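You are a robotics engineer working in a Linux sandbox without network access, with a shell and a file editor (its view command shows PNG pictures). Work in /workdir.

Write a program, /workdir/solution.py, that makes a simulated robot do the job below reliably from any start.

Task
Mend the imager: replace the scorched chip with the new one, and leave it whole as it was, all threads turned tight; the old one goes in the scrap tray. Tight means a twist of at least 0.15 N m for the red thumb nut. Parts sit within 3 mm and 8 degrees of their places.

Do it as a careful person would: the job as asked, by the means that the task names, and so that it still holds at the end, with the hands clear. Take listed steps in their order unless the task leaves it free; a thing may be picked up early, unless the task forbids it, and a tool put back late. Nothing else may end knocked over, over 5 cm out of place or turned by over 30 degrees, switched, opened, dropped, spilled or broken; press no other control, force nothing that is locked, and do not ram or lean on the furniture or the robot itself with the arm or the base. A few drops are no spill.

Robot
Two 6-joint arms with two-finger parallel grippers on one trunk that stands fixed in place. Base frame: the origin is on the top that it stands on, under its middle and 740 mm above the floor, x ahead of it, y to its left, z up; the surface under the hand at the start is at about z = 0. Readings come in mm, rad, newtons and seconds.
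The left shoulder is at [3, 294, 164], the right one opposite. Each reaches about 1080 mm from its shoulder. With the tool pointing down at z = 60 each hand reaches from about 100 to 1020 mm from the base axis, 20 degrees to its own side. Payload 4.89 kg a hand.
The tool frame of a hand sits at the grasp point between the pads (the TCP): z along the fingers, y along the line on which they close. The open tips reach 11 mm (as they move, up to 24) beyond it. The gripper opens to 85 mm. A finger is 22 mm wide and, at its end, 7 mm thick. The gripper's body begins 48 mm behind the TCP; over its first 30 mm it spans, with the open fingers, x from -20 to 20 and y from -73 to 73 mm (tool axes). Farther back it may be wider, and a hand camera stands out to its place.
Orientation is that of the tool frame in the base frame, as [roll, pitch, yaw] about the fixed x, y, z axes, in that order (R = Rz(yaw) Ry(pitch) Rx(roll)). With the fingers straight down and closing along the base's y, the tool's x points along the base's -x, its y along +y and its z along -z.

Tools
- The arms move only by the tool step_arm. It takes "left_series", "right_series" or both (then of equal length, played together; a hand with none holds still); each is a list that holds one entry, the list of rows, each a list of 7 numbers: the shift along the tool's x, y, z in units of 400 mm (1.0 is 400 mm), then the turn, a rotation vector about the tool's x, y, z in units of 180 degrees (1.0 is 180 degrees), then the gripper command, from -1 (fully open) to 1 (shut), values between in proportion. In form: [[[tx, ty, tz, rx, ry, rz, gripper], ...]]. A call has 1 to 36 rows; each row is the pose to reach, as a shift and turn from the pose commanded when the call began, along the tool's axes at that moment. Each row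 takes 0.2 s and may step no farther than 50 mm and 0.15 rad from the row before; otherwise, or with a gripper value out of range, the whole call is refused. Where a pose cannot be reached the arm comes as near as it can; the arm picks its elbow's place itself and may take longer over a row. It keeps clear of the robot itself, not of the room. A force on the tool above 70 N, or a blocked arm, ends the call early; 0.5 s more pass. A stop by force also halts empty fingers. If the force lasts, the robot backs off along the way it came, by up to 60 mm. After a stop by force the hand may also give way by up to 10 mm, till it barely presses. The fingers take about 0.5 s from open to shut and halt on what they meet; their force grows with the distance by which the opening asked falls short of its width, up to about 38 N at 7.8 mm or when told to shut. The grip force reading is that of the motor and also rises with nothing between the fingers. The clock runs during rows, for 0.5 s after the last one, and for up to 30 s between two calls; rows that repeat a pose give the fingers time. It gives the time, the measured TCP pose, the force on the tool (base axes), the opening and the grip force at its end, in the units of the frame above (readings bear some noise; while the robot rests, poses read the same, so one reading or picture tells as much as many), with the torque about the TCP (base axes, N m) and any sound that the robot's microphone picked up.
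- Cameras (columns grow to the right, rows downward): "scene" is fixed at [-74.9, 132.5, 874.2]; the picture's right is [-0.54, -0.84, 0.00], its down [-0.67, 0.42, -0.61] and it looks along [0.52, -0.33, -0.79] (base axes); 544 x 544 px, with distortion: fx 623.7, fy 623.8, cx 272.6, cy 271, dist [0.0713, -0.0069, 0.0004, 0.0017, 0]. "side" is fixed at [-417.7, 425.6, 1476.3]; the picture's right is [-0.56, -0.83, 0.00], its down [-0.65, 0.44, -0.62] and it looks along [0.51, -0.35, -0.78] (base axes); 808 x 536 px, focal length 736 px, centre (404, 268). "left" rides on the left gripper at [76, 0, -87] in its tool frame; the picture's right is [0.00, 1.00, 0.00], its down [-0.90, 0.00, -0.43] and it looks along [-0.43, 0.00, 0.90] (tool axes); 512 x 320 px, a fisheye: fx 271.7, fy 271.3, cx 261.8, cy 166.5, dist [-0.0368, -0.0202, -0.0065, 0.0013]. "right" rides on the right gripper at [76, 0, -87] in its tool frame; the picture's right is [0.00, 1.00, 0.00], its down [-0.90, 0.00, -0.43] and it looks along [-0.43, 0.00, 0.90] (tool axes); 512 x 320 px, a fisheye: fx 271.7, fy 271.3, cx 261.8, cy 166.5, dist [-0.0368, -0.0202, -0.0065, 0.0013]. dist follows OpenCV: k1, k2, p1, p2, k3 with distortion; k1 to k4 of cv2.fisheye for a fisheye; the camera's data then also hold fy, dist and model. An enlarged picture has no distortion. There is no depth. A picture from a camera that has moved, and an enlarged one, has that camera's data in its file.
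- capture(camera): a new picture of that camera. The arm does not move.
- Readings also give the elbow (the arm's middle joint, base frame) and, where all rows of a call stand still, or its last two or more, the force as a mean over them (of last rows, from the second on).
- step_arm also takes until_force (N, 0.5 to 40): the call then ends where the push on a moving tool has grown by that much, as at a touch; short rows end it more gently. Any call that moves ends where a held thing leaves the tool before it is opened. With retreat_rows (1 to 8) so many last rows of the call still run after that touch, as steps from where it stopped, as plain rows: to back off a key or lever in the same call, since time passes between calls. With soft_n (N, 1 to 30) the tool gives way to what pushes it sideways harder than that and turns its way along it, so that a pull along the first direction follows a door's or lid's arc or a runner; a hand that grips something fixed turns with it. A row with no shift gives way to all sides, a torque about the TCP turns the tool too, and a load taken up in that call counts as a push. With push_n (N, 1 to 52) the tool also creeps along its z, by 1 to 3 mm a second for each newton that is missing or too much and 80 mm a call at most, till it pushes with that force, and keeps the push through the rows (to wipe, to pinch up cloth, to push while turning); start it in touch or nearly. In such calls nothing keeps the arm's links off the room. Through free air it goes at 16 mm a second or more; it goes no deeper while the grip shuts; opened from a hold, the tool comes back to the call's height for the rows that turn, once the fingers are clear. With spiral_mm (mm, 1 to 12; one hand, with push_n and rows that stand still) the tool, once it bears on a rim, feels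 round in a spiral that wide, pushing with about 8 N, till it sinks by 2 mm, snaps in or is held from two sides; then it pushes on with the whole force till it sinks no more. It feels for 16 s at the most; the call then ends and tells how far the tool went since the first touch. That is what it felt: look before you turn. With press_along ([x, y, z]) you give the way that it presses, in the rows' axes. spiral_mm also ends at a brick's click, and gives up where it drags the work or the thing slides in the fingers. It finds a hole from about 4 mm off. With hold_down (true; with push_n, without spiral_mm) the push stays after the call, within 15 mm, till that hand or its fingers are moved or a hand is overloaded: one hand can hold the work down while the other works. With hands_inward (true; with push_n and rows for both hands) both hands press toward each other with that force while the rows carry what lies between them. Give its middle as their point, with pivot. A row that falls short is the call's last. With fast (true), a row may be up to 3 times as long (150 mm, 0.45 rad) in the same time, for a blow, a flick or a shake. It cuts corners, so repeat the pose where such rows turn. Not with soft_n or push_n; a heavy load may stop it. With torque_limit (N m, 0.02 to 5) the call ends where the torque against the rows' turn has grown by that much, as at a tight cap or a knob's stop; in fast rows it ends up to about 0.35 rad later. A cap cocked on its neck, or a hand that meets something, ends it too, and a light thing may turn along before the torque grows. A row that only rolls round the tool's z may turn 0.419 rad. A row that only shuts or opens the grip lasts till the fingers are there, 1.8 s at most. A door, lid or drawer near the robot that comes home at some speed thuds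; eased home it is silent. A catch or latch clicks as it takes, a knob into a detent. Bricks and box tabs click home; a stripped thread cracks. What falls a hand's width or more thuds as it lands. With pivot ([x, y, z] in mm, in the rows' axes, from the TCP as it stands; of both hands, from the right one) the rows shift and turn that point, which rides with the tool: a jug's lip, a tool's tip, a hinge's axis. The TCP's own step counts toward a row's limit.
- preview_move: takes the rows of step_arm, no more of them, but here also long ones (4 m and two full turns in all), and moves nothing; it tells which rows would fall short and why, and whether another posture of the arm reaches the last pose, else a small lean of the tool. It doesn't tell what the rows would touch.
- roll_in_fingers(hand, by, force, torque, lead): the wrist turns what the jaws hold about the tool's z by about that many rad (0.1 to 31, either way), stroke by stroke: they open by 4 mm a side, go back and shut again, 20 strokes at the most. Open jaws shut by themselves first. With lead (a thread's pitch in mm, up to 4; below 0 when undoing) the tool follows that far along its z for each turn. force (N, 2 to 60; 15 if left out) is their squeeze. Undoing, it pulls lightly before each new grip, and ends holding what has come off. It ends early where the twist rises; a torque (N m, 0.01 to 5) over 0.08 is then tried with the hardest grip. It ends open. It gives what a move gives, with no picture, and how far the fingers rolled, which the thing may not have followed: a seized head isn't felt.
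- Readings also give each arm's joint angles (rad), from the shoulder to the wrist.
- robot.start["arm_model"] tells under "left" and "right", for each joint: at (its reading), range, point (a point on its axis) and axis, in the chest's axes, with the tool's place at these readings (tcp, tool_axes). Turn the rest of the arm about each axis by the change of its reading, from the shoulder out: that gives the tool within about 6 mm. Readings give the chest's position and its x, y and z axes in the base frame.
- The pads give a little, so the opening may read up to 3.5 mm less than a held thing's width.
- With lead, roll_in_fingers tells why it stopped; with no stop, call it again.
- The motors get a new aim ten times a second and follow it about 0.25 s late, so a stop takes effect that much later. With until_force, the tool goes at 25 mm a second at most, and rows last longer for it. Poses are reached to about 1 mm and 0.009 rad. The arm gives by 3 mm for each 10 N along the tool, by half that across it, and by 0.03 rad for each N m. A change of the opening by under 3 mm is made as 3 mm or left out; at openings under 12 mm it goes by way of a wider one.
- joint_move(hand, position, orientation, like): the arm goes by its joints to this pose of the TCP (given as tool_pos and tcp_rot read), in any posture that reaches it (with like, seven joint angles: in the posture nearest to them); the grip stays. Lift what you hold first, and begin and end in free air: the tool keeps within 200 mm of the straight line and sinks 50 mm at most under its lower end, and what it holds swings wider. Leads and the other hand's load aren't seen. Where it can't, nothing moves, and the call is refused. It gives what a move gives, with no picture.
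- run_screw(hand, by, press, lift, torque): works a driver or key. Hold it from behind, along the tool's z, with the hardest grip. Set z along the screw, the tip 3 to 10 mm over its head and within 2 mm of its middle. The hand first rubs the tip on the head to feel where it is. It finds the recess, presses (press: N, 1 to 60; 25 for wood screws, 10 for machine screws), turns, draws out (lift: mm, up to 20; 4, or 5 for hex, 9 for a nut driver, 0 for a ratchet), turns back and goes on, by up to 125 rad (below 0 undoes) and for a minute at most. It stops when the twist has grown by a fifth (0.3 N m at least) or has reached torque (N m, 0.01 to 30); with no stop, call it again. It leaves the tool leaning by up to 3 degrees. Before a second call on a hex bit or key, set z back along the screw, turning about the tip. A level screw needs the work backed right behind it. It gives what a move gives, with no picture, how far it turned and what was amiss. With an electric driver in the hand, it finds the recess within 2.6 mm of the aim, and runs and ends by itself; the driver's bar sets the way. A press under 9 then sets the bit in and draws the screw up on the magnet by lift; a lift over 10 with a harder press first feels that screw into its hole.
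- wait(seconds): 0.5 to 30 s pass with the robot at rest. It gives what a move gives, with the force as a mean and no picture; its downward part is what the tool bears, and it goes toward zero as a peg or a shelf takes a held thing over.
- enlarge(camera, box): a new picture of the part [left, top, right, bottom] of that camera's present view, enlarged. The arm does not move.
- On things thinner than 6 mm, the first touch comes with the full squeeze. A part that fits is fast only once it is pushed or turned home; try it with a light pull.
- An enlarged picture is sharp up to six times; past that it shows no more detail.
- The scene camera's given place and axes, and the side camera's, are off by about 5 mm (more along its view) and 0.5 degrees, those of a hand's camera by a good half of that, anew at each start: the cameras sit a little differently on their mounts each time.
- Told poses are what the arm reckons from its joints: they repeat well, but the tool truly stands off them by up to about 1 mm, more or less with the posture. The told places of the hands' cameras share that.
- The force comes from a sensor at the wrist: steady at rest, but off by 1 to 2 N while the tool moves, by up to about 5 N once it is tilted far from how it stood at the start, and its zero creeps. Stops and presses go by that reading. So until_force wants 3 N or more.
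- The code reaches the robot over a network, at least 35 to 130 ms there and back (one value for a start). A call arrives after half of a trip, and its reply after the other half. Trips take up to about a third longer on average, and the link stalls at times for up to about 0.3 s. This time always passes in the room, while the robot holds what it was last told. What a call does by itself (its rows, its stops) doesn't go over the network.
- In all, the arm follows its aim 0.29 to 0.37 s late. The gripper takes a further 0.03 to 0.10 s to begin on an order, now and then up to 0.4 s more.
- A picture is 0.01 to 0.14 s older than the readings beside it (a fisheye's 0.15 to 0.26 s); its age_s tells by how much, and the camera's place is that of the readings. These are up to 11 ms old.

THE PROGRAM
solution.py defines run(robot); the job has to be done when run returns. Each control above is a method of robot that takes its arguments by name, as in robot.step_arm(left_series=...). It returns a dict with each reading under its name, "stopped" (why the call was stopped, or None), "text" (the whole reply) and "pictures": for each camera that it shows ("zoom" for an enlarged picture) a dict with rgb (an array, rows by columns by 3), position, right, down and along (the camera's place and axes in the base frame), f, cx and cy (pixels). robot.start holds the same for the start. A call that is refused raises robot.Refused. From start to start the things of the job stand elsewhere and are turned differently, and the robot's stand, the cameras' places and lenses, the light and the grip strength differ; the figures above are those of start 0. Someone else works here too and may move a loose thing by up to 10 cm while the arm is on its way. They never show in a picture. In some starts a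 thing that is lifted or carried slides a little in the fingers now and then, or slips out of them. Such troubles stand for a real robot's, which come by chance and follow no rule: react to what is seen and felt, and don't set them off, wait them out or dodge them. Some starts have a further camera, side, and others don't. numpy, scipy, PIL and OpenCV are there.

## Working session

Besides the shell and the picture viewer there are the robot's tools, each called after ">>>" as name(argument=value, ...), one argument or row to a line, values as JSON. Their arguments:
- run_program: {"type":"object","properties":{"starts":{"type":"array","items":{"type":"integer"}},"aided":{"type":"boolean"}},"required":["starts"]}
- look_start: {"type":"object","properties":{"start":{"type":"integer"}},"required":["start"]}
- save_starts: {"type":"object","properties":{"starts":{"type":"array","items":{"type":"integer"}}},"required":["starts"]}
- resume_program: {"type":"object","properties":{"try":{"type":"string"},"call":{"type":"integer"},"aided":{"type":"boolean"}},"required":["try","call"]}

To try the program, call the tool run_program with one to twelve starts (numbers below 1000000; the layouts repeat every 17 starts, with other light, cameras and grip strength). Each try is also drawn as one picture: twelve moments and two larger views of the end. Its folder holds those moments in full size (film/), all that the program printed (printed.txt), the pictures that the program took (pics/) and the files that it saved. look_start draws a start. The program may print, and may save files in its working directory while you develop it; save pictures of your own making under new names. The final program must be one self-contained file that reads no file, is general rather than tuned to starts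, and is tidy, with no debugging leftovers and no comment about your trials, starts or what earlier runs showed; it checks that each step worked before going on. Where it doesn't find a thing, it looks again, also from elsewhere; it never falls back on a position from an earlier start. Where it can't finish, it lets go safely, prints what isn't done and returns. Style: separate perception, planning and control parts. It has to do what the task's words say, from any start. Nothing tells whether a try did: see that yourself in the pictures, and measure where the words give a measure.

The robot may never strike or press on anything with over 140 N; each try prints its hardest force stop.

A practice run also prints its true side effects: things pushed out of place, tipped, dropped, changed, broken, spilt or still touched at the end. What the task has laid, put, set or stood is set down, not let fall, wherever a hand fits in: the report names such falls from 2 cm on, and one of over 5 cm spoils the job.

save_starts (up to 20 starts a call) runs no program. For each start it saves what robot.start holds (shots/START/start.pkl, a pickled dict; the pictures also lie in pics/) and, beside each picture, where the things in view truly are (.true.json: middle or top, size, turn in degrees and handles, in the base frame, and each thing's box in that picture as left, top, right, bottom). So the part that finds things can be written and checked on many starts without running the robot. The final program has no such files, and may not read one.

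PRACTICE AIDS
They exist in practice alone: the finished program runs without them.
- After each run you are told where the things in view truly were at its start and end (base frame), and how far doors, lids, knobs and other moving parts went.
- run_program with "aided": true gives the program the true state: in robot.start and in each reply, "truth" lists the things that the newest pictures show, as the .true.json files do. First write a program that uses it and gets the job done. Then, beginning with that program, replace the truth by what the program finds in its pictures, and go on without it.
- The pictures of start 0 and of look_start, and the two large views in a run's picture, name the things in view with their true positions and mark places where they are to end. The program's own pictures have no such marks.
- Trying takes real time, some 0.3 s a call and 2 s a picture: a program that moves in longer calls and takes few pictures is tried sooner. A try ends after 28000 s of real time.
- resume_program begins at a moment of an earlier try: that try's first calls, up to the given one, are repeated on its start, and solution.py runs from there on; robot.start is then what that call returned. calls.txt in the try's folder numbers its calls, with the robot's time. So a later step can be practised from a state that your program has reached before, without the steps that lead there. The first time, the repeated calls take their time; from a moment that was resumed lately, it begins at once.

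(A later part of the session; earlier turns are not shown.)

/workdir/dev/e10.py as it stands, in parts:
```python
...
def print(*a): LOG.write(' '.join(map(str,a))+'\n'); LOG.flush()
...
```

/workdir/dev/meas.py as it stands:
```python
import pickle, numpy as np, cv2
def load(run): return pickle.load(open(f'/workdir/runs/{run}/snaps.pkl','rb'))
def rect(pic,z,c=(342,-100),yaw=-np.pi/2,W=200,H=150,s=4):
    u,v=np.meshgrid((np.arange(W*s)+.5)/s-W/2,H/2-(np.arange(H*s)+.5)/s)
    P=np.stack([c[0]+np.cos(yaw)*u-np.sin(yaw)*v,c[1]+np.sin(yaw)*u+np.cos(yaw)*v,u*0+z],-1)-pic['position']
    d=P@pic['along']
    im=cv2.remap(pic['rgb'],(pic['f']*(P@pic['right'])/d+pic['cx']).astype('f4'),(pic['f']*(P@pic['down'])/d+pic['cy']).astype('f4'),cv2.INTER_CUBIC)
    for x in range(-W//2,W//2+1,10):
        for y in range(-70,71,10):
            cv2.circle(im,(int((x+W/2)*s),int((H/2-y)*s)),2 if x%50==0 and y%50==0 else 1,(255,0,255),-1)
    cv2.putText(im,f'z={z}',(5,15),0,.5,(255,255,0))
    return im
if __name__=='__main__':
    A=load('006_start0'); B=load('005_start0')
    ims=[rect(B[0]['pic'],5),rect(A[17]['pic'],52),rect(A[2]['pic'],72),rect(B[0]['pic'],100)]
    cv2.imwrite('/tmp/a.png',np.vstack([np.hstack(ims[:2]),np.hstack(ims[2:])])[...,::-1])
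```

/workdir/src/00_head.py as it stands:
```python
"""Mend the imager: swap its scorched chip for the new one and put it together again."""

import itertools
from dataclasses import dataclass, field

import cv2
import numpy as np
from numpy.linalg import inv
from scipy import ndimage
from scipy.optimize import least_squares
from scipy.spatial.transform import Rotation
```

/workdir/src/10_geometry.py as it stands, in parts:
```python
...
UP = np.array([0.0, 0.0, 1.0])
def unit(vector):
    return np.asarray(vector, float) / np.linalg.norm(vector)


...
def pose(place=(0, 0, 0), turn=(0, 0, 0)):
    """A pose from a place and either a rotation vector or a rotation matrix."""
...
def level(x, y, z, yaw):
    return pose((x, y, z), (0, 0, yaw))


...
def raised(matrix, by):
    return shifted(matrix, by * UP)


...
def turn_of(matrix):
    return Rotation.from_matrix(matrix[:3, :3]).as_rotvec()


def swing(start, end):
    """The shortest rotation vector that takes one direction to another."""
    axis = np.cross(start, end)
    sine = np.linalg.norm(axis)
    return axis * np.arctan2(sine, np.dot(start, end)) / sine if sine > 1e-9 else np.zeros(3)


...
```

```bash
cd /workdir; cat dev/dims.py | head -60; python3 - <<'EOF'
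import pickle,numpy as np
np.set_printoptions(suppress=True,precision=5)
for s in pickle.load(open('runs/007_start12/snaps.pkl','rb'))[:4]+pickle.load(open('runs/010_start0/snaps.pkl','rb'))[3:4]:
    p=s['pic']; print(s['tag'],{k:(v.shape if k=='rgb' else v) for k,v in p.items()})
    print('   along in tool',s['R'].T@np.array(p['along']))
EOF
```

```text
import sys; sys.path.insert(0,'/workdir/dev')
from meas import load
def tip_reach(gap): return np.sqrt(57.1**2-(gap/2-5)**2)-32.2
for f in ('00_head','10_geometry','30_view'): exec(open(f'/workdir/src/{f}.py').read())
def mk(s,mount=np.eye(4)): return View(s['pic'],pose(s['p'],s['R']),s['gap'],mount)
def overlay(view,things,scale=2):
    im=cv2.resize(view.rgb,None,fx=scale,fy=scale,interpolation=cv2.INTER_CUBIC)
    for k,(sh,w) in enumerate(things):
        pts,n,goal,off,clear=view.match(sh,w,2,things[:k]+things[k+1:])
        for u,o,c in zip(view.project(apply(w,pts)),off,clear):
            cv2.circle(im,tuple(((u+.5)*scale-.5).round().astype(int)),1,(0,255,0) if abs(o)<1.6 and c>.4 else (255,0,255),-1)
    return im
def both(*a): return [(i*a[0],j*a[1],*a[2:]) for i in (1,-1) for j in (1,-1)]
def body(d):
    return Shape(boxes=[(0,0,d['bl'],d['bw'],0,d['bh']),(0,0,d['l'],d['w'],d['bh'],50),(0,-60,32,60,12,44)][:2]+both(d['gx'],d['gy']-3.5,2,9,52,d['gh'])+both(d['gx']-3.5,d['gy'],9,2,52,d['gh']),
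      drums=[(s*37,0,d['cr'],52,d['ch']) for s in (1,-1)]+[(s*37,0,d['sr'],d['ch'],d['sh']) for s in (1,-1)],
      frames=[(0,0,52,d['tl'],d['tw']),(0,0,52,d['wl'],d['ww'])],rings=both(d['sx'],d['sy'],d['bh'],d['scr']))
if __name__=='__main__':
    A=load('006_start0')
    views=[mk(A[i]) for i in (17,18,19)]
    d=dict(bl=170,bw=100,bh=5,l=106,w=68,gx=23.3,gy=18.3,gh=55,cr=4.5,ch=61,sr=2.5,sh=95,tl=102,tw=64,wl=24,ww=16,sx=78,sy=42,scr=3.2)
    sh=body(d); m0=np.array([4.,-1,0,0,0,0,342,-100,-np.pi/2])
    def things(x):
        x=x+m0
        for v in views: v.remount(pose(x[:3],x[3:6]))
        return [(sh,level(x[6],x[7],0,x[8]))]
    m0[0]=-4
    x=adjust(views,things,[3,3,3,.006,.006,.006,2,2,.02],reaches=(16,12,9,6,4,3,2)); print(x+m0); t=things(x); print(agreement(views,*t[0]))
    cv2.imwrite('/tmp/a.png',np.hstack([overlay(v,t) for v in views[:2]])[...,::-1])
wide {'position': array([ 225. , -303.4,  425.9]), 'right': array([-0.0015,  1.    , -0.0001]), 'down': array([0.9021, 0.0015, 0.4316]), 'along': array([ 0.4316,  0.0005, -0.9021]), 'f': 271.7, 'cx': 261.8, 'cy': 166.5, 'fy': 271.3, 'dist': array([-0.0368, -0.0202, -0.0065,  0.0013]), 'model': 'fisheye', 'age_s': 0.208, 'rgb': (320, 512, 3)}
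   along in tool [-0.4316   0.00211  0.9021 ]
widez {'position': array([ 225.1, -303.5,  425.9]), 'right': array([-0.0015,  1.    ,  0.0001]), 'down': array([0.9021, 0.0014, 0.4314]), 'along': array([ 0.4314,  0.0008, -0.9021]), 'f': 299.4, 'cx': 260.1, 'cy': 271.2, 'age_s': 0.185, 'rgb': (512, 512, 3)}
   along in tool [-0.4314   0.00241  0.9021 ]
imager {'position': array([ 297.2, -235.5,  256.1]), 'right': array([-0.7078, -0.7064,  0.0024]), 'down': array([-0.6366,  0.6393,  0.4312]), 'along': array([-0.3062,  0.3036, -0.9022]), 'f': 617.1, 'cx': 261.0, 'cy': 274.4, 'age_s': 0.205, 'rgb': (512, 512, 3)}
   along in tool [-0.42938 -0.00072  0.90306]
imager {'position': array([ 188.7, -237.3,  256.1]), 'right': array([-0.7081,  0.7061,  0.0011]), 'down': array([0.6369, 0.638 , 0.4328]), 'along': array([ 0.3049,  0.3072, -0.9015]), 'f': 617.1, 'cx': 261.0, 'cy': 274.4, 'age_s': 0.188, 'rgb': (512, 512, 3)}
   along in tool [-0.43102  0.00011  0.90237]
heldnut {'position': array([418.4, -58.3, 251.9]), 'right': array([ 0.0551, -0.9985,  0.0005]), 'down': array([-0.9007, -0.0494,  0.4316]), 'along': array([-0.4309, -0.0242, -0.9021]), 'f': 974.5, 'cx': 242.6, 'cy': 61.7, 'age_s': 0.24, 'rgb': (512, 512, 3)}
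   along in tool [-0.43158  0.00148  0.9021 ]
```

```bash
cd /workdir; cat > src/50_kinematics.py <<'EOF'
# --------------------------------------------------------------------------------------
# Planning: the arm's wrist and its routes
# --------------------------------------------------------------------------------------


class Wrist:
    """Relates tool poses to the angle of the arm's last joint, so that routes never run into its stop."""

    LIMIT = 2.85

    def __init__(self, model):
        points, axes = np.array(model["point"]), np.array(model["axis"])
        self.base = points[0, :2]
        self.length = points[5, 2] - model["tcp"][2]
        self.offset = np.dot(points[6] - points[0], axes[1])

    def _across(self, place, pointing):
        """The direction of the elbow's axis."""
        away = (place - self.length * pointing)[:2] - self.base
        heading = np.arctan2(away[1], away[0]) - np.arcsin(np.clip(self.offset / np.linalg.norm(away), -1, 1))
        return np.array([-np.sin(heading), np.cos(heading), 0])

    def angle(self, tool):
        across = self._across(tool[:3, 3], tool[:3, 2])
        return np.arctan2(across @ tool[:3, 0], across @ tool[:3, 1])

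    def tool(self, place, angle, pointing=-UP):
        across = self._across(np.asarray(place, float), pointing)
        closing = unit(across - pointing * (across @ pointing))
        unrolled = np.column_stack([np.cross(closing, pointing), closing, pointing])
        return pose(place, unrolled) @ level(0, 0, 0, angle)

    def room(self, tool):
        """How far the wrist is from the axis of the arm's base."""
        return np.linalg.norm((tool[:3, 3] - self.length * tool[:3, 2])[:2] - self.base)

    def between(self, start, end, share):
        """A pose on the way from one to another: round the arm's base, with the wrist turning evenly."""
        first, last = (complex(*(tool[:2, 3] - self.base)) for tool in (start, end))
        spot = first * (last / first) ** share
        mixed = (1 - share) * start + share * end
        place = (self.base[0] + spot.real, self.base[1] + spot.imag, mixed[2, 3])
        return self.tool(place, (1 - share) * self.angle(start) + share * self.angle(end), unit(mixed[:3, 2]))

    def route(self, start, end, stride, turn=0.14):
        """Even steps from one pose to another, none longer than stride or turning by more than turn."""
        for count in itertools.count(1):
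            path = [self.between(start, end, (k + 1) / count) for k in range(count)]
            steps = [inv(before) @ after for before, after in zip([start] + path, path)]
            if all(np.linalg.norm(s[:3, 3]) <= stride and np.linalg.norm(turn_of(s)) <= turn for s in steps):
                return path
EOF
cat > dev/e11.py <<'EOF'
import pickle
LOG=open('log.txt','w')
def print(*a): LOG.write(' '.join(map(str,a))+'\n'); LOG.flush()
class Arm:
    def __init__(s,robot,side):
        s.robot,s.side=robot,side; s.wrist=Wrist(robot.start['arm_model'][side]); s.read(robot.start); s.aim=s.tool
    def read(s,r):
        s.last=r; s.tool=pose(r[s.side+'_tool_pos'],Rotation.from_euler('xyz',r[s.side+'_tcp_rot']).as_matrix())
    def rows(s,path):
        return [[[*map(float,(inv(s.aim)@p)[:3,3]/400),*map(float,turn_of(inv(s.aim)@p)/np.pi),-1.] for p in path]]
    def go(s,goal):
        path=s.wrist.route(s.aim,goal,45)+[goal]*2
        while path:
            r=s.robot.step_arm(**{s.side+'_series':s.rows(path[:36])}); s.read(r); s.aim=path[:36][-1]; path=path[36:]
            if r['stopped']: print('STOP',r['stopped']); s.aim=s.tool
        print(s.side,r['clock'],(s.tool-goal)[:3,3].round(1),round(s.wrist.angle(s.tool),3),r[s.side+'_joint angles'])
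    def reach(s,goals):
        path=[];at=s.aim
        for g in goals: path+=s.wrist.route(at,g,150,0.5); at=g
        return s.robot.preview_move(**{s.side+'_series':s.rows(path)})
def run(robot):
    a=Arm(robot,'right'); l=Arm(robot,'left'); S=[]
    l.go(raised(l.aim,400-l.aim[2,3])); l.go(l.wrist.tool((450,330,400),0))
    a.go(raised(a.aim,max(0,340-a.aim[2,3])))
    for x,y,q in ((450,-400,0),(450,-350,2.7),(420,-60,2.7),(220,-40,1.5),(280,-230,2.7),(300,-200,-1.2)):
        a.go(a.wrist.tool((x,y,340),q))
        for box in ([100,0,420,320],[40,20,480,300]):
            r=robot.enlarge(camera='right',box=box); S.append(dict(pic=r['pictures']['zoom'],truth=r['truth'],tool=a.tool,box=box))
    T={t['name']:t for s in S for t in s['truth'] if 'centre' in t}
    c=T['chip driver board']['centre']
    for q in (-2.4,-0.8,0.8,2.4):
        a.go(a.wrist.tool((c[0],c[1],340 if q==-2.4 else 175),q)); a.go(a.wrist.tool((c[0],c[1],175),q)); r=robot.enlarge(camera='right',box=[160,50,360,250]); S.append(dict(pic=r['pictures']['zoom'],truth=r['truth'],tool=a.tool))
    pickle.dump(dict(start={k:v for k,v in robot.start.items() if k!='pictures'},cam={k:v for k,v in robot.start['pictures']['right'].items() if k!='rgb'},snaps=S),open('survey.pkl','wb'))
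    if abs(T['new chip']['centre'][0]-214)<2:
        a.go(raised(a.aim,100)); a.go(a.wrist.tool((340,-260,250),0))
        for az in (0.2,1.1):
          for r in (130,160,190,220,250,280):
            for d,ld in ((np.pi,np.pi),(np.pi+.8,np.pi+.8),(np.pi-.8,np.pi-.8),(.8,np.pi+.8),(-.8,np.pi-.8),(np.pi/2,np.pi),(-np.pi/2,np.pi),(0,np.pi)):
                out=''
                for lean in (0,.2,.4,.6,.8,1.0):
                    P=np.array([60+r*np.cos(az),-420+r*np.sin(az),26])
                    T0=pose(P,np.diag([1,-1,-1.]))@level(0,0,0,-(az+d)); w=np.array([np.cos(az+ld),np.sin(az+ld),0])
                    T0[:3,:3]=cv2.Rodrigues(swing(-UP,-UP*np.cos(lean)+w*np.sin(lean)))[0]@T0[:3,:3]
                    if a.wrist.room(T0)<150 or abs(a.wrist.angle(T0))>3: out+='q'; continue
                    ok='every row is in reach' in a.reach([raised(T0,130),T0]); out+='+' if ok else '.'
                    if ok: break
                print('az',az,'r',r,'d',round(d,1),out,round(a.wrist.room(T0)))
EOF
cat src/00_head.py src/10_geometry.py src/50_kinematics.py dev/e11.py > solution.py; python3 -c "
exec(open('solution.py').read().split('import pickle')[0])
import pickle,time
s=pickle.load(open('shots/0/start.pkl','rb'))
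for side in ('left','right'):
    w=Wrist(s['arm_model'][side]); T=pose(s[side+'_tool_pos'],Rotation.from_euler('xyz',s[side+'_tcp_rot']).as_matrix()); print(w.length,w.offset,w.angle(T),s[side+'_joint angles'][6], (w.tool(T[:3,3],w.angle(T),T[:3,2])-T).round(4).max())
t=time.time(); print(len(w.route(T,w.tool((200,0,300),2.7),40)),time.time()-t)
"
```

```text
242.10000000000002 -134.05462000000003 -0.42632365552643514 0.428 0.0
242.1 133.84716 -0.44621981588601467 -0.447 0.0
15 0.03951072692871094
```

>>> run_program(
  starts=[0,1,2,3,4,5,6,7,8,9,10,13],
  aided=true,
)

```text
start 0: the program ran to its end; ended at 51 s after 33 calls; force stops 0; side effects: none; picture: runs/012_start0/film.png
truly, at the start (base frame, mm): new chip middle [271.0, -152.0, 9.0], turned 52.0 degrees; chip driver board middle [342.0, -100.0, 76.0], turned -90.0 degrees; backing plate middle [342.0, -100.0, 76.0], turned -90.0 degrees; finned chip cooler middle [342.0, -100.0, 90.0], turned -90.0 degrees; red thumb nut middle [342.0, -63.0, 101.0], turned -90.0 degrees; red thumb nut middle [342.0, -137.0, 101.0], turned -90.0 degrees; scrap tray top [400.0, -335.0, 4.0], turned -90.0 degrees; imager leaflet middle [643.0, -51.0, 133.0], turned -82.0 degrees; scrap tray middle [400.0, -335.0, 13.0], turned -90.0 degrees; chip carrier middle [275.0, -315.0, 6.0], turned -90.0 degrees
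truly, at the end (base frame, mm): new chip middle [271.0, -152.0, 9.0], turned 52.0 degrees; chip driver board middle [342.0, -100.0, 76.0], turned -90.0 degrees; backing plate middle [342.0, -100.0, 76.0], turned -90.0 degrees; finned chip cooler middle [342.0, -100.0, 90.0], turned -90.0 degrees; red thumb nut middle [342.0, -63.0, 101.0], turned -90.0 degrees; red thumb nut middle [342.0, -137.0, 101.0], turned -90.0 degrees; scrap tray top [400.0, -335.0, 4.0], turned -90.0 degrees; chip carrier middle [275.0, -315.0, 6.0], turned -90.0 degrees; scrap tray middle [400.0, -335.0, 13.0], turned -90.0 degrees; imager leaflet middle [643.0, -51.0, 133.0], turned -82.0 degrees

start 1: the program ran to its end; ended at 52 s after 33 calls; force stops 0; side effects: none; picture: runs/012_start1/film.png
truly, at the start (base frame, mm): new chip middle [344.0, -358.0, 5.0], turned -83.0 degrees; chip driver board middle [171.0, -112.0, 76.0], turned -45.0 degrees; backing plate middle [171.0, -112.0, 76.0], turned -45.0 degrees; finned chip cooler middle [171.0, -112.0, 90.0], turned -45.0 degrees; red thumb nut middle [145.0, -86.0, 101.0], turned -45.0 degrees; red thumb nut middle [197.0, -138.0, 101.0], turned -45.0 degrees; scrap tray top [378.0, -237.0, 4.0], turned -45.0 degrees; imager leaflet middle [363.0, 44.0, 133.0], turned -52.0 degrees; scrap tray middle [378.0, -237.0, 13.0], turned -45.0 degrees
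truly, at the end (base frame, mm): new chip middle [344.0, -358.0, 5.0], turned -83.0 degrees; chip driver board middle [171.0, -112.0, 76.0], turned -45.0 degrees; backing plate middle [171.0, -112.0, 76.0], turned -45.0 degrees; finned chip cooler middle [171.0, -112.0, 90.0], turned -45.0 degrees; red thumb nut middle [145.0, -86.0, 101.0], turned -45.0 degrees; red thumb nut middle [197.0, -138.0, 101.0], turned -45.0 degrees; scrap tray top [378.0, -237.0, 4.0], turned -45.0 degrees; imager leaflet middle [363.0, 44.0, 133.0], turned -52.0 degrees; chip carrier middle [276.0, -311.0, 6.0], turned -45.0 degrees; scrap tray middle [378.0, -237.0, 13.0], turned -45.0 degrees

start 2: the program ran to its end; ended at 50 s after 33 calls; force stops 0; side effects: none; picture: runs/012_start2/film.png
truly, at the start (base frame, mm): new chip middle [132.0, -237.0, 5.0], turned 117.0 degrees; chip driver board middle [242.0, -112.0, 76.0], turned -45.0 degrees; backing plate middle [242.0, -112.0, 76.0], turned -45.0 degrees; finned chip cooler middle [242.0, -112.0, 90.0], turned -45.0 degrees; red thumb nut middle [216.0, -86.0, 101.0], turned -45.0 degrees; red thumb nut middle [268.0, -138.0, 101.0], turned -45.0 degrees; scorched chip middle [242.0, -112.0, 57.0], turned -45.0 degrees; scrap tray top [449.0, -237.0, 4.0], turned -45.0 degrees; imager leaflet middle [306.0, 77.0, 133.0], turned -41.0 degrees; chip carrier middle [346.0, -311.0, 6.0], turned -45.0 degrees
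truly, at the end (base frame, mm): new chip middle [132.0, -237.0, 5.0], turned 117.0 degrees; chip driver board middle [242.0, -112.0, 76.0], turned -45.0 degrees; backing plate middle [242.0, -112.0, 76.0], turned -45.0 degrees; finned chip cooler middle [242.0, -112.0, 90.0], turned -45.0 degrees; red thumb nut middle [216.0, -86.0, 101.0], turned -45.0 degrees; red thumb nut middle [268.0, -138.0, 101.0], turned -45.0 degrees; scorched chip middle [242.0, -112.0, 57.0], turned -45.0 degrees; scrap tray top [449.0, -237.0, 4.0], turned -45.0 degrees; imager leaflet middle [306.0, 77.0, 133.0], turned -41.0 degrees; chip carrier middle [346.0, -311.0, 6.0], turned -45.0 degrees; scrap tray middle [449.0, -237.0, 13.0], turned -45.0 degrees

start 3: the program ran to its end; ended at 50 s after 33 calls; force stops 0; side effects: none; picture: runs/012_start3/film.png
truly, at the start (base frame, mm): new chip middle [174.0, -108.0, 10.0], turned 105.0 degrees; chip driver board middle [242.0, -182.0, 76.0], turned -45.0 degrees; backing plate middle [242.0, -182.0, 76.0], turned -45.0 degrees; finned chip cooler middle [242.0, -182.0, 90.0], turned -45.0 degrees; red thumb nut middle [216.0, -156.0, 101.0], turned -45.0 degrees; red thumb nut middle [268.0, -209.0, 101.0], turned -45.0 degrees; scrap tray top [449.0, -308.0, 4.0], turned -45.0 degrees; imager leaflet middle [360.0, 95.0, 133.0], turned -37.0 degrees; scrap tray middle [449.0, -308.0, 13.0], turned -45.0 degrees; chip carrier middle [346.0, -382.0, 6.0], turned -45.0 degrees
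truly, at the end (base frame, mm): new chip middle [174.0, -108.0, 10.0], turned 105.0 degrees; chip driver board middle [242.0, -182.0, 76.0], turned -45.0 degrees; backing plate middle [242.0, -182.0, 76.0], turned -45.0 degrees; finned chip cooler middle [242.0, -182.0, 90.0], turned -45.0 degrees; red thumb nut middle [216.0, -156.0, 101.0], turned -45.0 degrees; red thumb nut middle [268.0, -209.0, 101.0], turned -45.0 degrees; scrap tray top [449.0, -308.0, 4.0], turned -45.0 degrees; chip carrier middle [346.0, -382.0, 6.0], turned -45.0 degrees; scrap tray middle [449.0, -308.0, 13.0], turned -45.0 degrees; imager leaflet middle [360.0, 95.0, 133.0], turned -37.0 degrees

start 4: the program ran to its end; ended at 50 s after 33 calls; force stops 0; side effects: none; picture: runs/012_start4/film.png
truly, at the start (base frame, mm): new chip middle [179.0, -55.0, 5.0], turned 63.0 degrees; chip driver board middle [342.0, -100.0, 76.0], turned -90.0 degrees; backing plate middle [342.0, -100.0, 76.0], turned -90.0 degrees; finned chip cooler middle [342.0, -100.0, 90.0], turned -90.0 degrees; red thumb nut middle [342.0, -63.0, 101.0], turned -90.0 degrees; red thumb nut middle [342.0, -137.0, 101.0], turned -90.0 degrees; scrap tray top [388.0, -273.0, 4.0], turned -112.0 degrees; imager leaflet middle [616.0, 36.0, 133.0], turned -98.0 degrees; scrap tray middle [388.0, -273.0, 13.0], turned -112.0 degrees; chip carrier middle [275.0, -315.0, 6.0], turned -90.0 degrees
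truly, at the end (base frame, mm): new chip middle [179.0, -55.0, 5.0], turned 63.0 degrees; chip driver board middle [342.0, -100.0, 76.0], turned -90.0 degrees; backing plate middle [342.0, -100.0, 76.0], turned -90.0 degrees; finned chip cooler middle [342.0, -100.0, 90.0], turned -90.0 degrees; red thumb nut middle [342.0, -63.0, 101.0], turned -90.0 degrees; red thumb nut middle [342.0, -137.0, 101.0], turned -90.0 degrees; scrap tray top [388.0, -273.0, 4.0], turned -112.0 degrees; scrap tray middle [388.0, -273.0, 13.0], turned -112.0 degrees; chip carrier middle [275.0, -315.0, 6.0], turned -90.0 degrees; imager leaflet middle [616.0, 36.0, 133.0], turned -98.0 degrees

start 5: the program ran to its end; ended at 50 s after 33 calls; force stops 0; side effects: none; picture: runs/012_start5/film.png
truly, at the start (base frame, mm): new chip middle [109.0, -293.0, 5.0], turned 121.0 degrees; chip driver board middle [206.0, -147.0, 76.0], turned -45.0 degrees; backing plate middle [206.0, -147.0, 76.0], turned -45.0 degrees; finned chip cooler middle [206.0, -147.0, 90.0], turned -45.0 degrees; red thumb nut middle [180.0, -121.0, 101.0], turned -45.0 degrees; red thumb nut middle [233.0, -173.0, 101.0], turned -45.0 degrees; scrap tray top [414.0, -272.0, 4.0], turned -45.0 degrees; scrap tray middle [414.0, -272.0, 13.0], turned -45.0 degrees; imager leaflet middle [261.0, 85.0, 133.0], turned -31.0 degrees; chip carrier middle [311.0, -346.0, 6.0], turned -45.0 degrees
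truly, at the end (base frame, mm): new chip middle [109.0, -293.0, 5.0], turned 121.0 degrees; chip driver board middle [206.0, -147.0, 76.0], turned -45.0 degrees; backing plate middle [206.0, -147.0, 76.0], turned -45.0 degrees; finned chip cooler middle [206.0, -147.0, 90.0], turned -45.0 degrees; red thumb nut middle [180.0, -121.0, 101.0], turned -45.0 degrees; red thumb nut middle [233.0, -173.0, 101.0], turned -45.0 degrees; scrap tray top [414.0, -272.0, 4.0], turned -45.0 degrees; imager leaflet middle [261.0, 85.0, 133.0], turned -31.0 degrees; chip carrier middle [311.0, -346.0, 6.0], turned -45.0 degrees; scrap tray middle [414.0, -272.0, 13.0], turned -45.0 degrees

start 6: the program ran to its end; ended at 51 s after 33 calls; force stops 0; side effects: none; picture: runs/012_start6/film.png
truly, at the start (base frame, mm): new chip middle [250.0, -391.0, 11.0], turned 85.0 degrees; chip driver board middle [242.0, -112.0, 76.0], turned -45.0 degrees; backing plate middle [242.0, -112.0, 76.0], turned -45.0 degrees; finned chip cooler middle [242.0, -112.0, 90.0], turned -45.0 degrees; red thumb nut middle [216.0, -86.0, 101.0], turned -45.0 degrees; red thumb nut middle [268.0, -138.0, 101.0], turned -45.0 degrees; scorched chip middle [242.0, -112.0, 57.0], turned -45.0 degrees; scrap tray top [449.0, -237.0, 4.0], turned -45.0 degrees; imager leaflet middle [478.0, 73.0, 133.0], turned -52.0 degrees; scrap tray middle [449.0, -237.0, 13.0], turned -45.0 degrees
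truly, at the end (base frame, mm): new chip middle [250.0, -391.0, 11.0], turned 85.0 degrees; chip driver board middle [242.0, -112.0, 76.0], turned -45.0 degrees; backing plate middle [242.0, -112.0, 76.0], turned -45.0 degrees; finned chip cooler middle [242.0, -112.0, 90.0], turned -45.0 degrees; red thumb nut middle [216.0, -86.0, 101.0], turned -45.0 degrees; red thumb nut middle [268.0, -138.0, 101.0], turned -45.0 degrees; scorched chip middle [242.0, -112.0, 57.0], turned -45.0 degrees; scrap tray top [449.0, -237.0, 4.0], turned -45.0 degrees; chip carrier middle [227.0, -350.0, 6.0], turned -47.0 degrees; scrap tray middle [449.0, -237.0, 13.0], turned -45.0 degrees; imager leaflet middle [478.0, 73.0, 133.0], turned -52.0 degrees

start 7: the program ran to its end; ended at 49 s after 33 calls; force stops 0; side effects: none; picture: runs/012_start7/film.png
truly, at the start (base frame, mm): new chip middle [254.0, -403.0, 5.0], turned 146.0 degrees; chip driver board middle [242.0, -182.0, 76.0], turned -45.0 degrees; backing plate middle [242.0, -182.0, 76.0], turned -45.0 degrees; finned chip cooler middle [242.0, -182.0, 90.0], turned -45.0 degrees; red thumb nut middle [216.0, -156.0, 101.0], turned -45.0 degrees; red thumb nut middle [268.0, -209.0, 101.0], turned -45.0 degrees; scorched chip middle [242.0, -182.0, 57.0], turned -45.0 degrees; scrap tray top [387.0, -264.0, 4.0], turned -32.0 degrees; imager leaflet middle [377.0, 33.0, 133.0], turned -46.0 degrees; chip carrier middle [346.0, -382.0, 6.0], turned -45.0 degrees; scrap tray middle [387.0, -264.0, 13.0], turned -32.0 degrees
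truly, at the end (base frame, mm): new chip middle [254.0, -403.0, 5.0], turned 146.0 degrees; chip driver board middle [242.0, -182.0, 76.0], turned -45.0 degrees; backing plate middle [242.0, -182.0, 76.0], turned -45.0 degrees; finned chip cooler middle [242.0, -182.0, 90.0], turned -45.0 degrees; red thumb nut middle [216.0, -156.0, 101.0], turned -45.0 degrees; red thumb nut middle [268.0, -209.0, 101.0], turned -45.0 degrees; scorched chip middle [242.0, -182.0, 57.0], turned -45.0 degrees; scrap tray top [387.0, -264.0, 4.0], turned -32.0 degrees; scrap tray middle [387.0, -264.0, 13.0], turned -32.0 degrees; imager leaflet middle [377.0, 33.0, 133.0], turned -46.0 degrees; chip carrier middle [346.0, -382.0, 6.0], turned -45.0 degrees

start 8: the program ran to its end; ended at 49 s after 33 calls; force stops 0; side effects: none; picture: runs/012_start8/film.png
truly, at the start (base frame, mm): new chip middle [123.0, -272.0, 5.0], turned 160.0 degrees; contact frame middle [206.0, -147.0, 66.0], turned -45.0 degrees; chip driver board middle [206.0, -147.0, 76.0], turned -45.0 degrees; backing plate middle [206.0, -147.0, 76.0], turned -45.0 degrees; finned chip cooler middle [206.0, -147.0, 90.0], turned -45.0 degrees; red thumb nut middle [180.0, -121.0, 101.0], turned -45.0 degrees; red thumb nut middle [233.0, -173.0, 101.0], turned -45.0 degrees; scorched chip middle [206.0, -147.0, 57.0], turned -45.0 degrees; scrap tray top [414.0, -272.0, 4.0], turned -45.0 degrees; imager leaflet middle [443.0, 13.0, 133.0], turned -59.0 degrees; scrap tray middle [414.0, -272.0, 13.0], turned -45.0 degrees
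truly, at the end (base frame, mm): new chip middle [123.0, -272.0, 5.0], turned 160.0 degrees; contact frame middle [206.0, -147.0, 66.0], turned -45.0 degrees; chip driver board middle [206.0, -147.0, 76.0], turned -45.0 degrees; backing plate middle [206.0, -147.0, 76.0], turned -45.0 degrees; finned chip cooler middle [206.0, -147.0, 90.0], turned -45.0 degrees; red thumb nut middle [180.0, -121.0, 101.0], turned -45.0 degrees; red thumb nut middle [233.0, -173.0, 101.0], turned -45.0 degrees; scorched chip middle [206.0, -147.0, 57.0], turned -45.0 degrees; scrap tray top [414.0, -272.0, 4.0], turned -45.0 degrees; chip carrier middle [311.0, -347.0, 6.0], turned -45.0 degrees; imager leaflet middle [443.0, 13.0, 133.0], turned -59.0 degrees; scrap tray middle [414.0, -272.0, 13.0], turned -45.0 degrees

start 9: the program ran to its end; ended at 48 s after 33 calls; force stops 0; side effects: none; picture: runs/012_start9/film.png
truly, at the start (base frame, mm): new chip middle [222.0, -331.0, 5.0], turned 100.0 degrees; chip driver board middle [242.0, -182.0, 76.0], turned -45.0 degrees; backing plate middle [242.0, -182.0, 76.0], turned -45.0 degrees; finned chip cooler middle [242.0, -182.0, 90.0], turned -45.0 degrees; red thumb nut middle [216.0, -156.0, 101.0], turned -45.0 degrees; red thumb nut middle [268.0, -209.0, 101.0], turned -45.0 degrees; scrap tray top [449.0, -308.0, 4.0], turned -45.0 degrees; imager leaflet middle [398.0, 57.0, 133.0], turned -32.0 degrees; chip carrier middle [346.0, -382.0, 6.0], turned -45.0 degrees; scrap tray middle [449.0, -308.0, 13.0], turned -45.0 degrees
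truly, at the end (base frame, mm): new chip middle [222.0, -331.0, 5.0], turned 100.0 degrees; chip driver board middle [242.0, -182.0, 76.0], turned -45.0 degrees; backing plate middle [242.0, -182.0, 76.0], turned -45.0 degrees; finned chip cooler middle [242.0, -182.0, 90.0], turned -45.0 degrees; red thumb nut middle [216.0, -156.0, 101.0], turned -45.0 degrees; red thumb nut middle [268.0, -209.0, 101.0], turned -45.0 degrees; scrap tray top [449.0, -308.0, 4.0], turned -45.0 degrees; chip carrier middle [346.0, -382.0, 6.0], turned -45.0 degrees; imager leaflet middle [398.0, 57.0, 133.0], turned -32.0 degrees; scrap tray middle [449.0, -308.0, 13.0], turned -45.0 degrees

start 10: the program ran to its end; ended at 50 s after 33 calls; force stops 0; side effects: none; picture: runs/012_start10/film.png
truly, at the start (base frame, mm): new chip middle [114.0, -267.0, 5.0], turned 64.0 degrees; chip driver board middle [171.0, -112.0, 76.0], turned -45.0 degrees; backing plate middle [171.0, -112.0, 76.0], turned -45.0 degrees; finned chip cooler middle [171.0, -112.0, 90.0], turned -45.0 degrees; red thumb nut middle [145.0, -86.0, 101.0], turned -45.0 degrees; red thumb nut middle [197.0, -138.0, 101.0], turned -45.0 degrees; scrap tray top [378.0, -237.0, 4.0], turned -45.0 degrees; imager leaflet middle [422.0, 23.0, 133.0], turned -35.0 degrees; scrap tray middle [378.0, -237.0, 13.0], turned -45.0 degrees; chip carrier middle [276.0, -311.0, 6.0], turned -45.0 degrees
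truly, at the end (base frame, mm): new chip middle [114.0, -267.0, 5.0], turned 64.0 degrees; chip driver board middle [171.0, -112.0, 76.0], turned -45.0 degrees; backing plate middle [171.0, -112.0, 76.0], turned -45.0 degrees; finned chip cooler middle [171.0, -112.0, 90.0], turned -45.0 degrees; red thumb nut middle [145.0, -86.0, 101.0], turned -45.0 degrees; red thumb nut middle [197.0, -138.0, 101.0], turned -45.0 degrees; scrap tray top [378.0, -237.0, 4.0], turned -45.0 degrees; chip carrier middle [276.0, -311.0, 6.0], turned -45.0 degrees; imager leaflet middle [422.0, 23.0, 133.0], turned -35.0 degrees; scrap tray middle [378.0, -237.0, 13.0], turned -45.0 degrees

start 13: the program ran to its end; ended at 70 s after 262 calls; force stops 0; side effects: pressed on annex right with the arm or base; picture: runs/012_start13/film.png
truly, at the start (base frame, mm): new chip middle [214.0, -385.0, 5.0], turned -41.0 degrees; chip driver board middle [242.0, -182.0, 76.0], turned -45.0 degrees; backing plate middle [242.0, -182.0, 76.0], turned -45.0 degrees; finned chip cooler middle [242.0, -182.0, 90.0], turned -45.0 degrees; red thumb nut middle [216.0, -156.0, 101.0], turned -45.0 degrees; red thumb nut middle [268.0, -209.0, 101.0], turned -45.0 degrees; scrap tray top [449.0, -308.0, 4.0], turned -45.0 degrees; imager leaflet middle [324.0, 52.0, 133.0], turned -26.0 degrees; chip carrier middle [346.0, -382.0, 6.0], turned -45.0 degrees; scrap tray middle [449.0, -308.0, 13.0], turned -45.0 degrees
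truly, at the end (base frame, mm): new chip middle [214.0, -385.0, 5.0], turned -41.0 degrees; chip driver board middle [242.0, -182.0, 76.0], turned -45.0 degrees; backing plate middle [242.0, -182.0, 76.0], turned -45.0 degrees; finned chip cooler middle [242.0, -182.0, 90.0], turned -45.0 degrees; red thumb nut middle [216.0, -156.0, 101.0], turned -45.0 degrees; red thumb nut middle [268.0, -209.0, 101.0], turned -45.0 degrees; scrap tray top [449.0, -308.0, 4.0], turned -45.0 degrees; scrap tray middle [449.0, -308.0, 13.0], turned -45.0 degrees; chip carrier middle [346.0, -382.0, 6.0], turned -45.0 degrees; imager leaflet middle [324.0, 52.0, 133.0], turned -26.0 degrees
```

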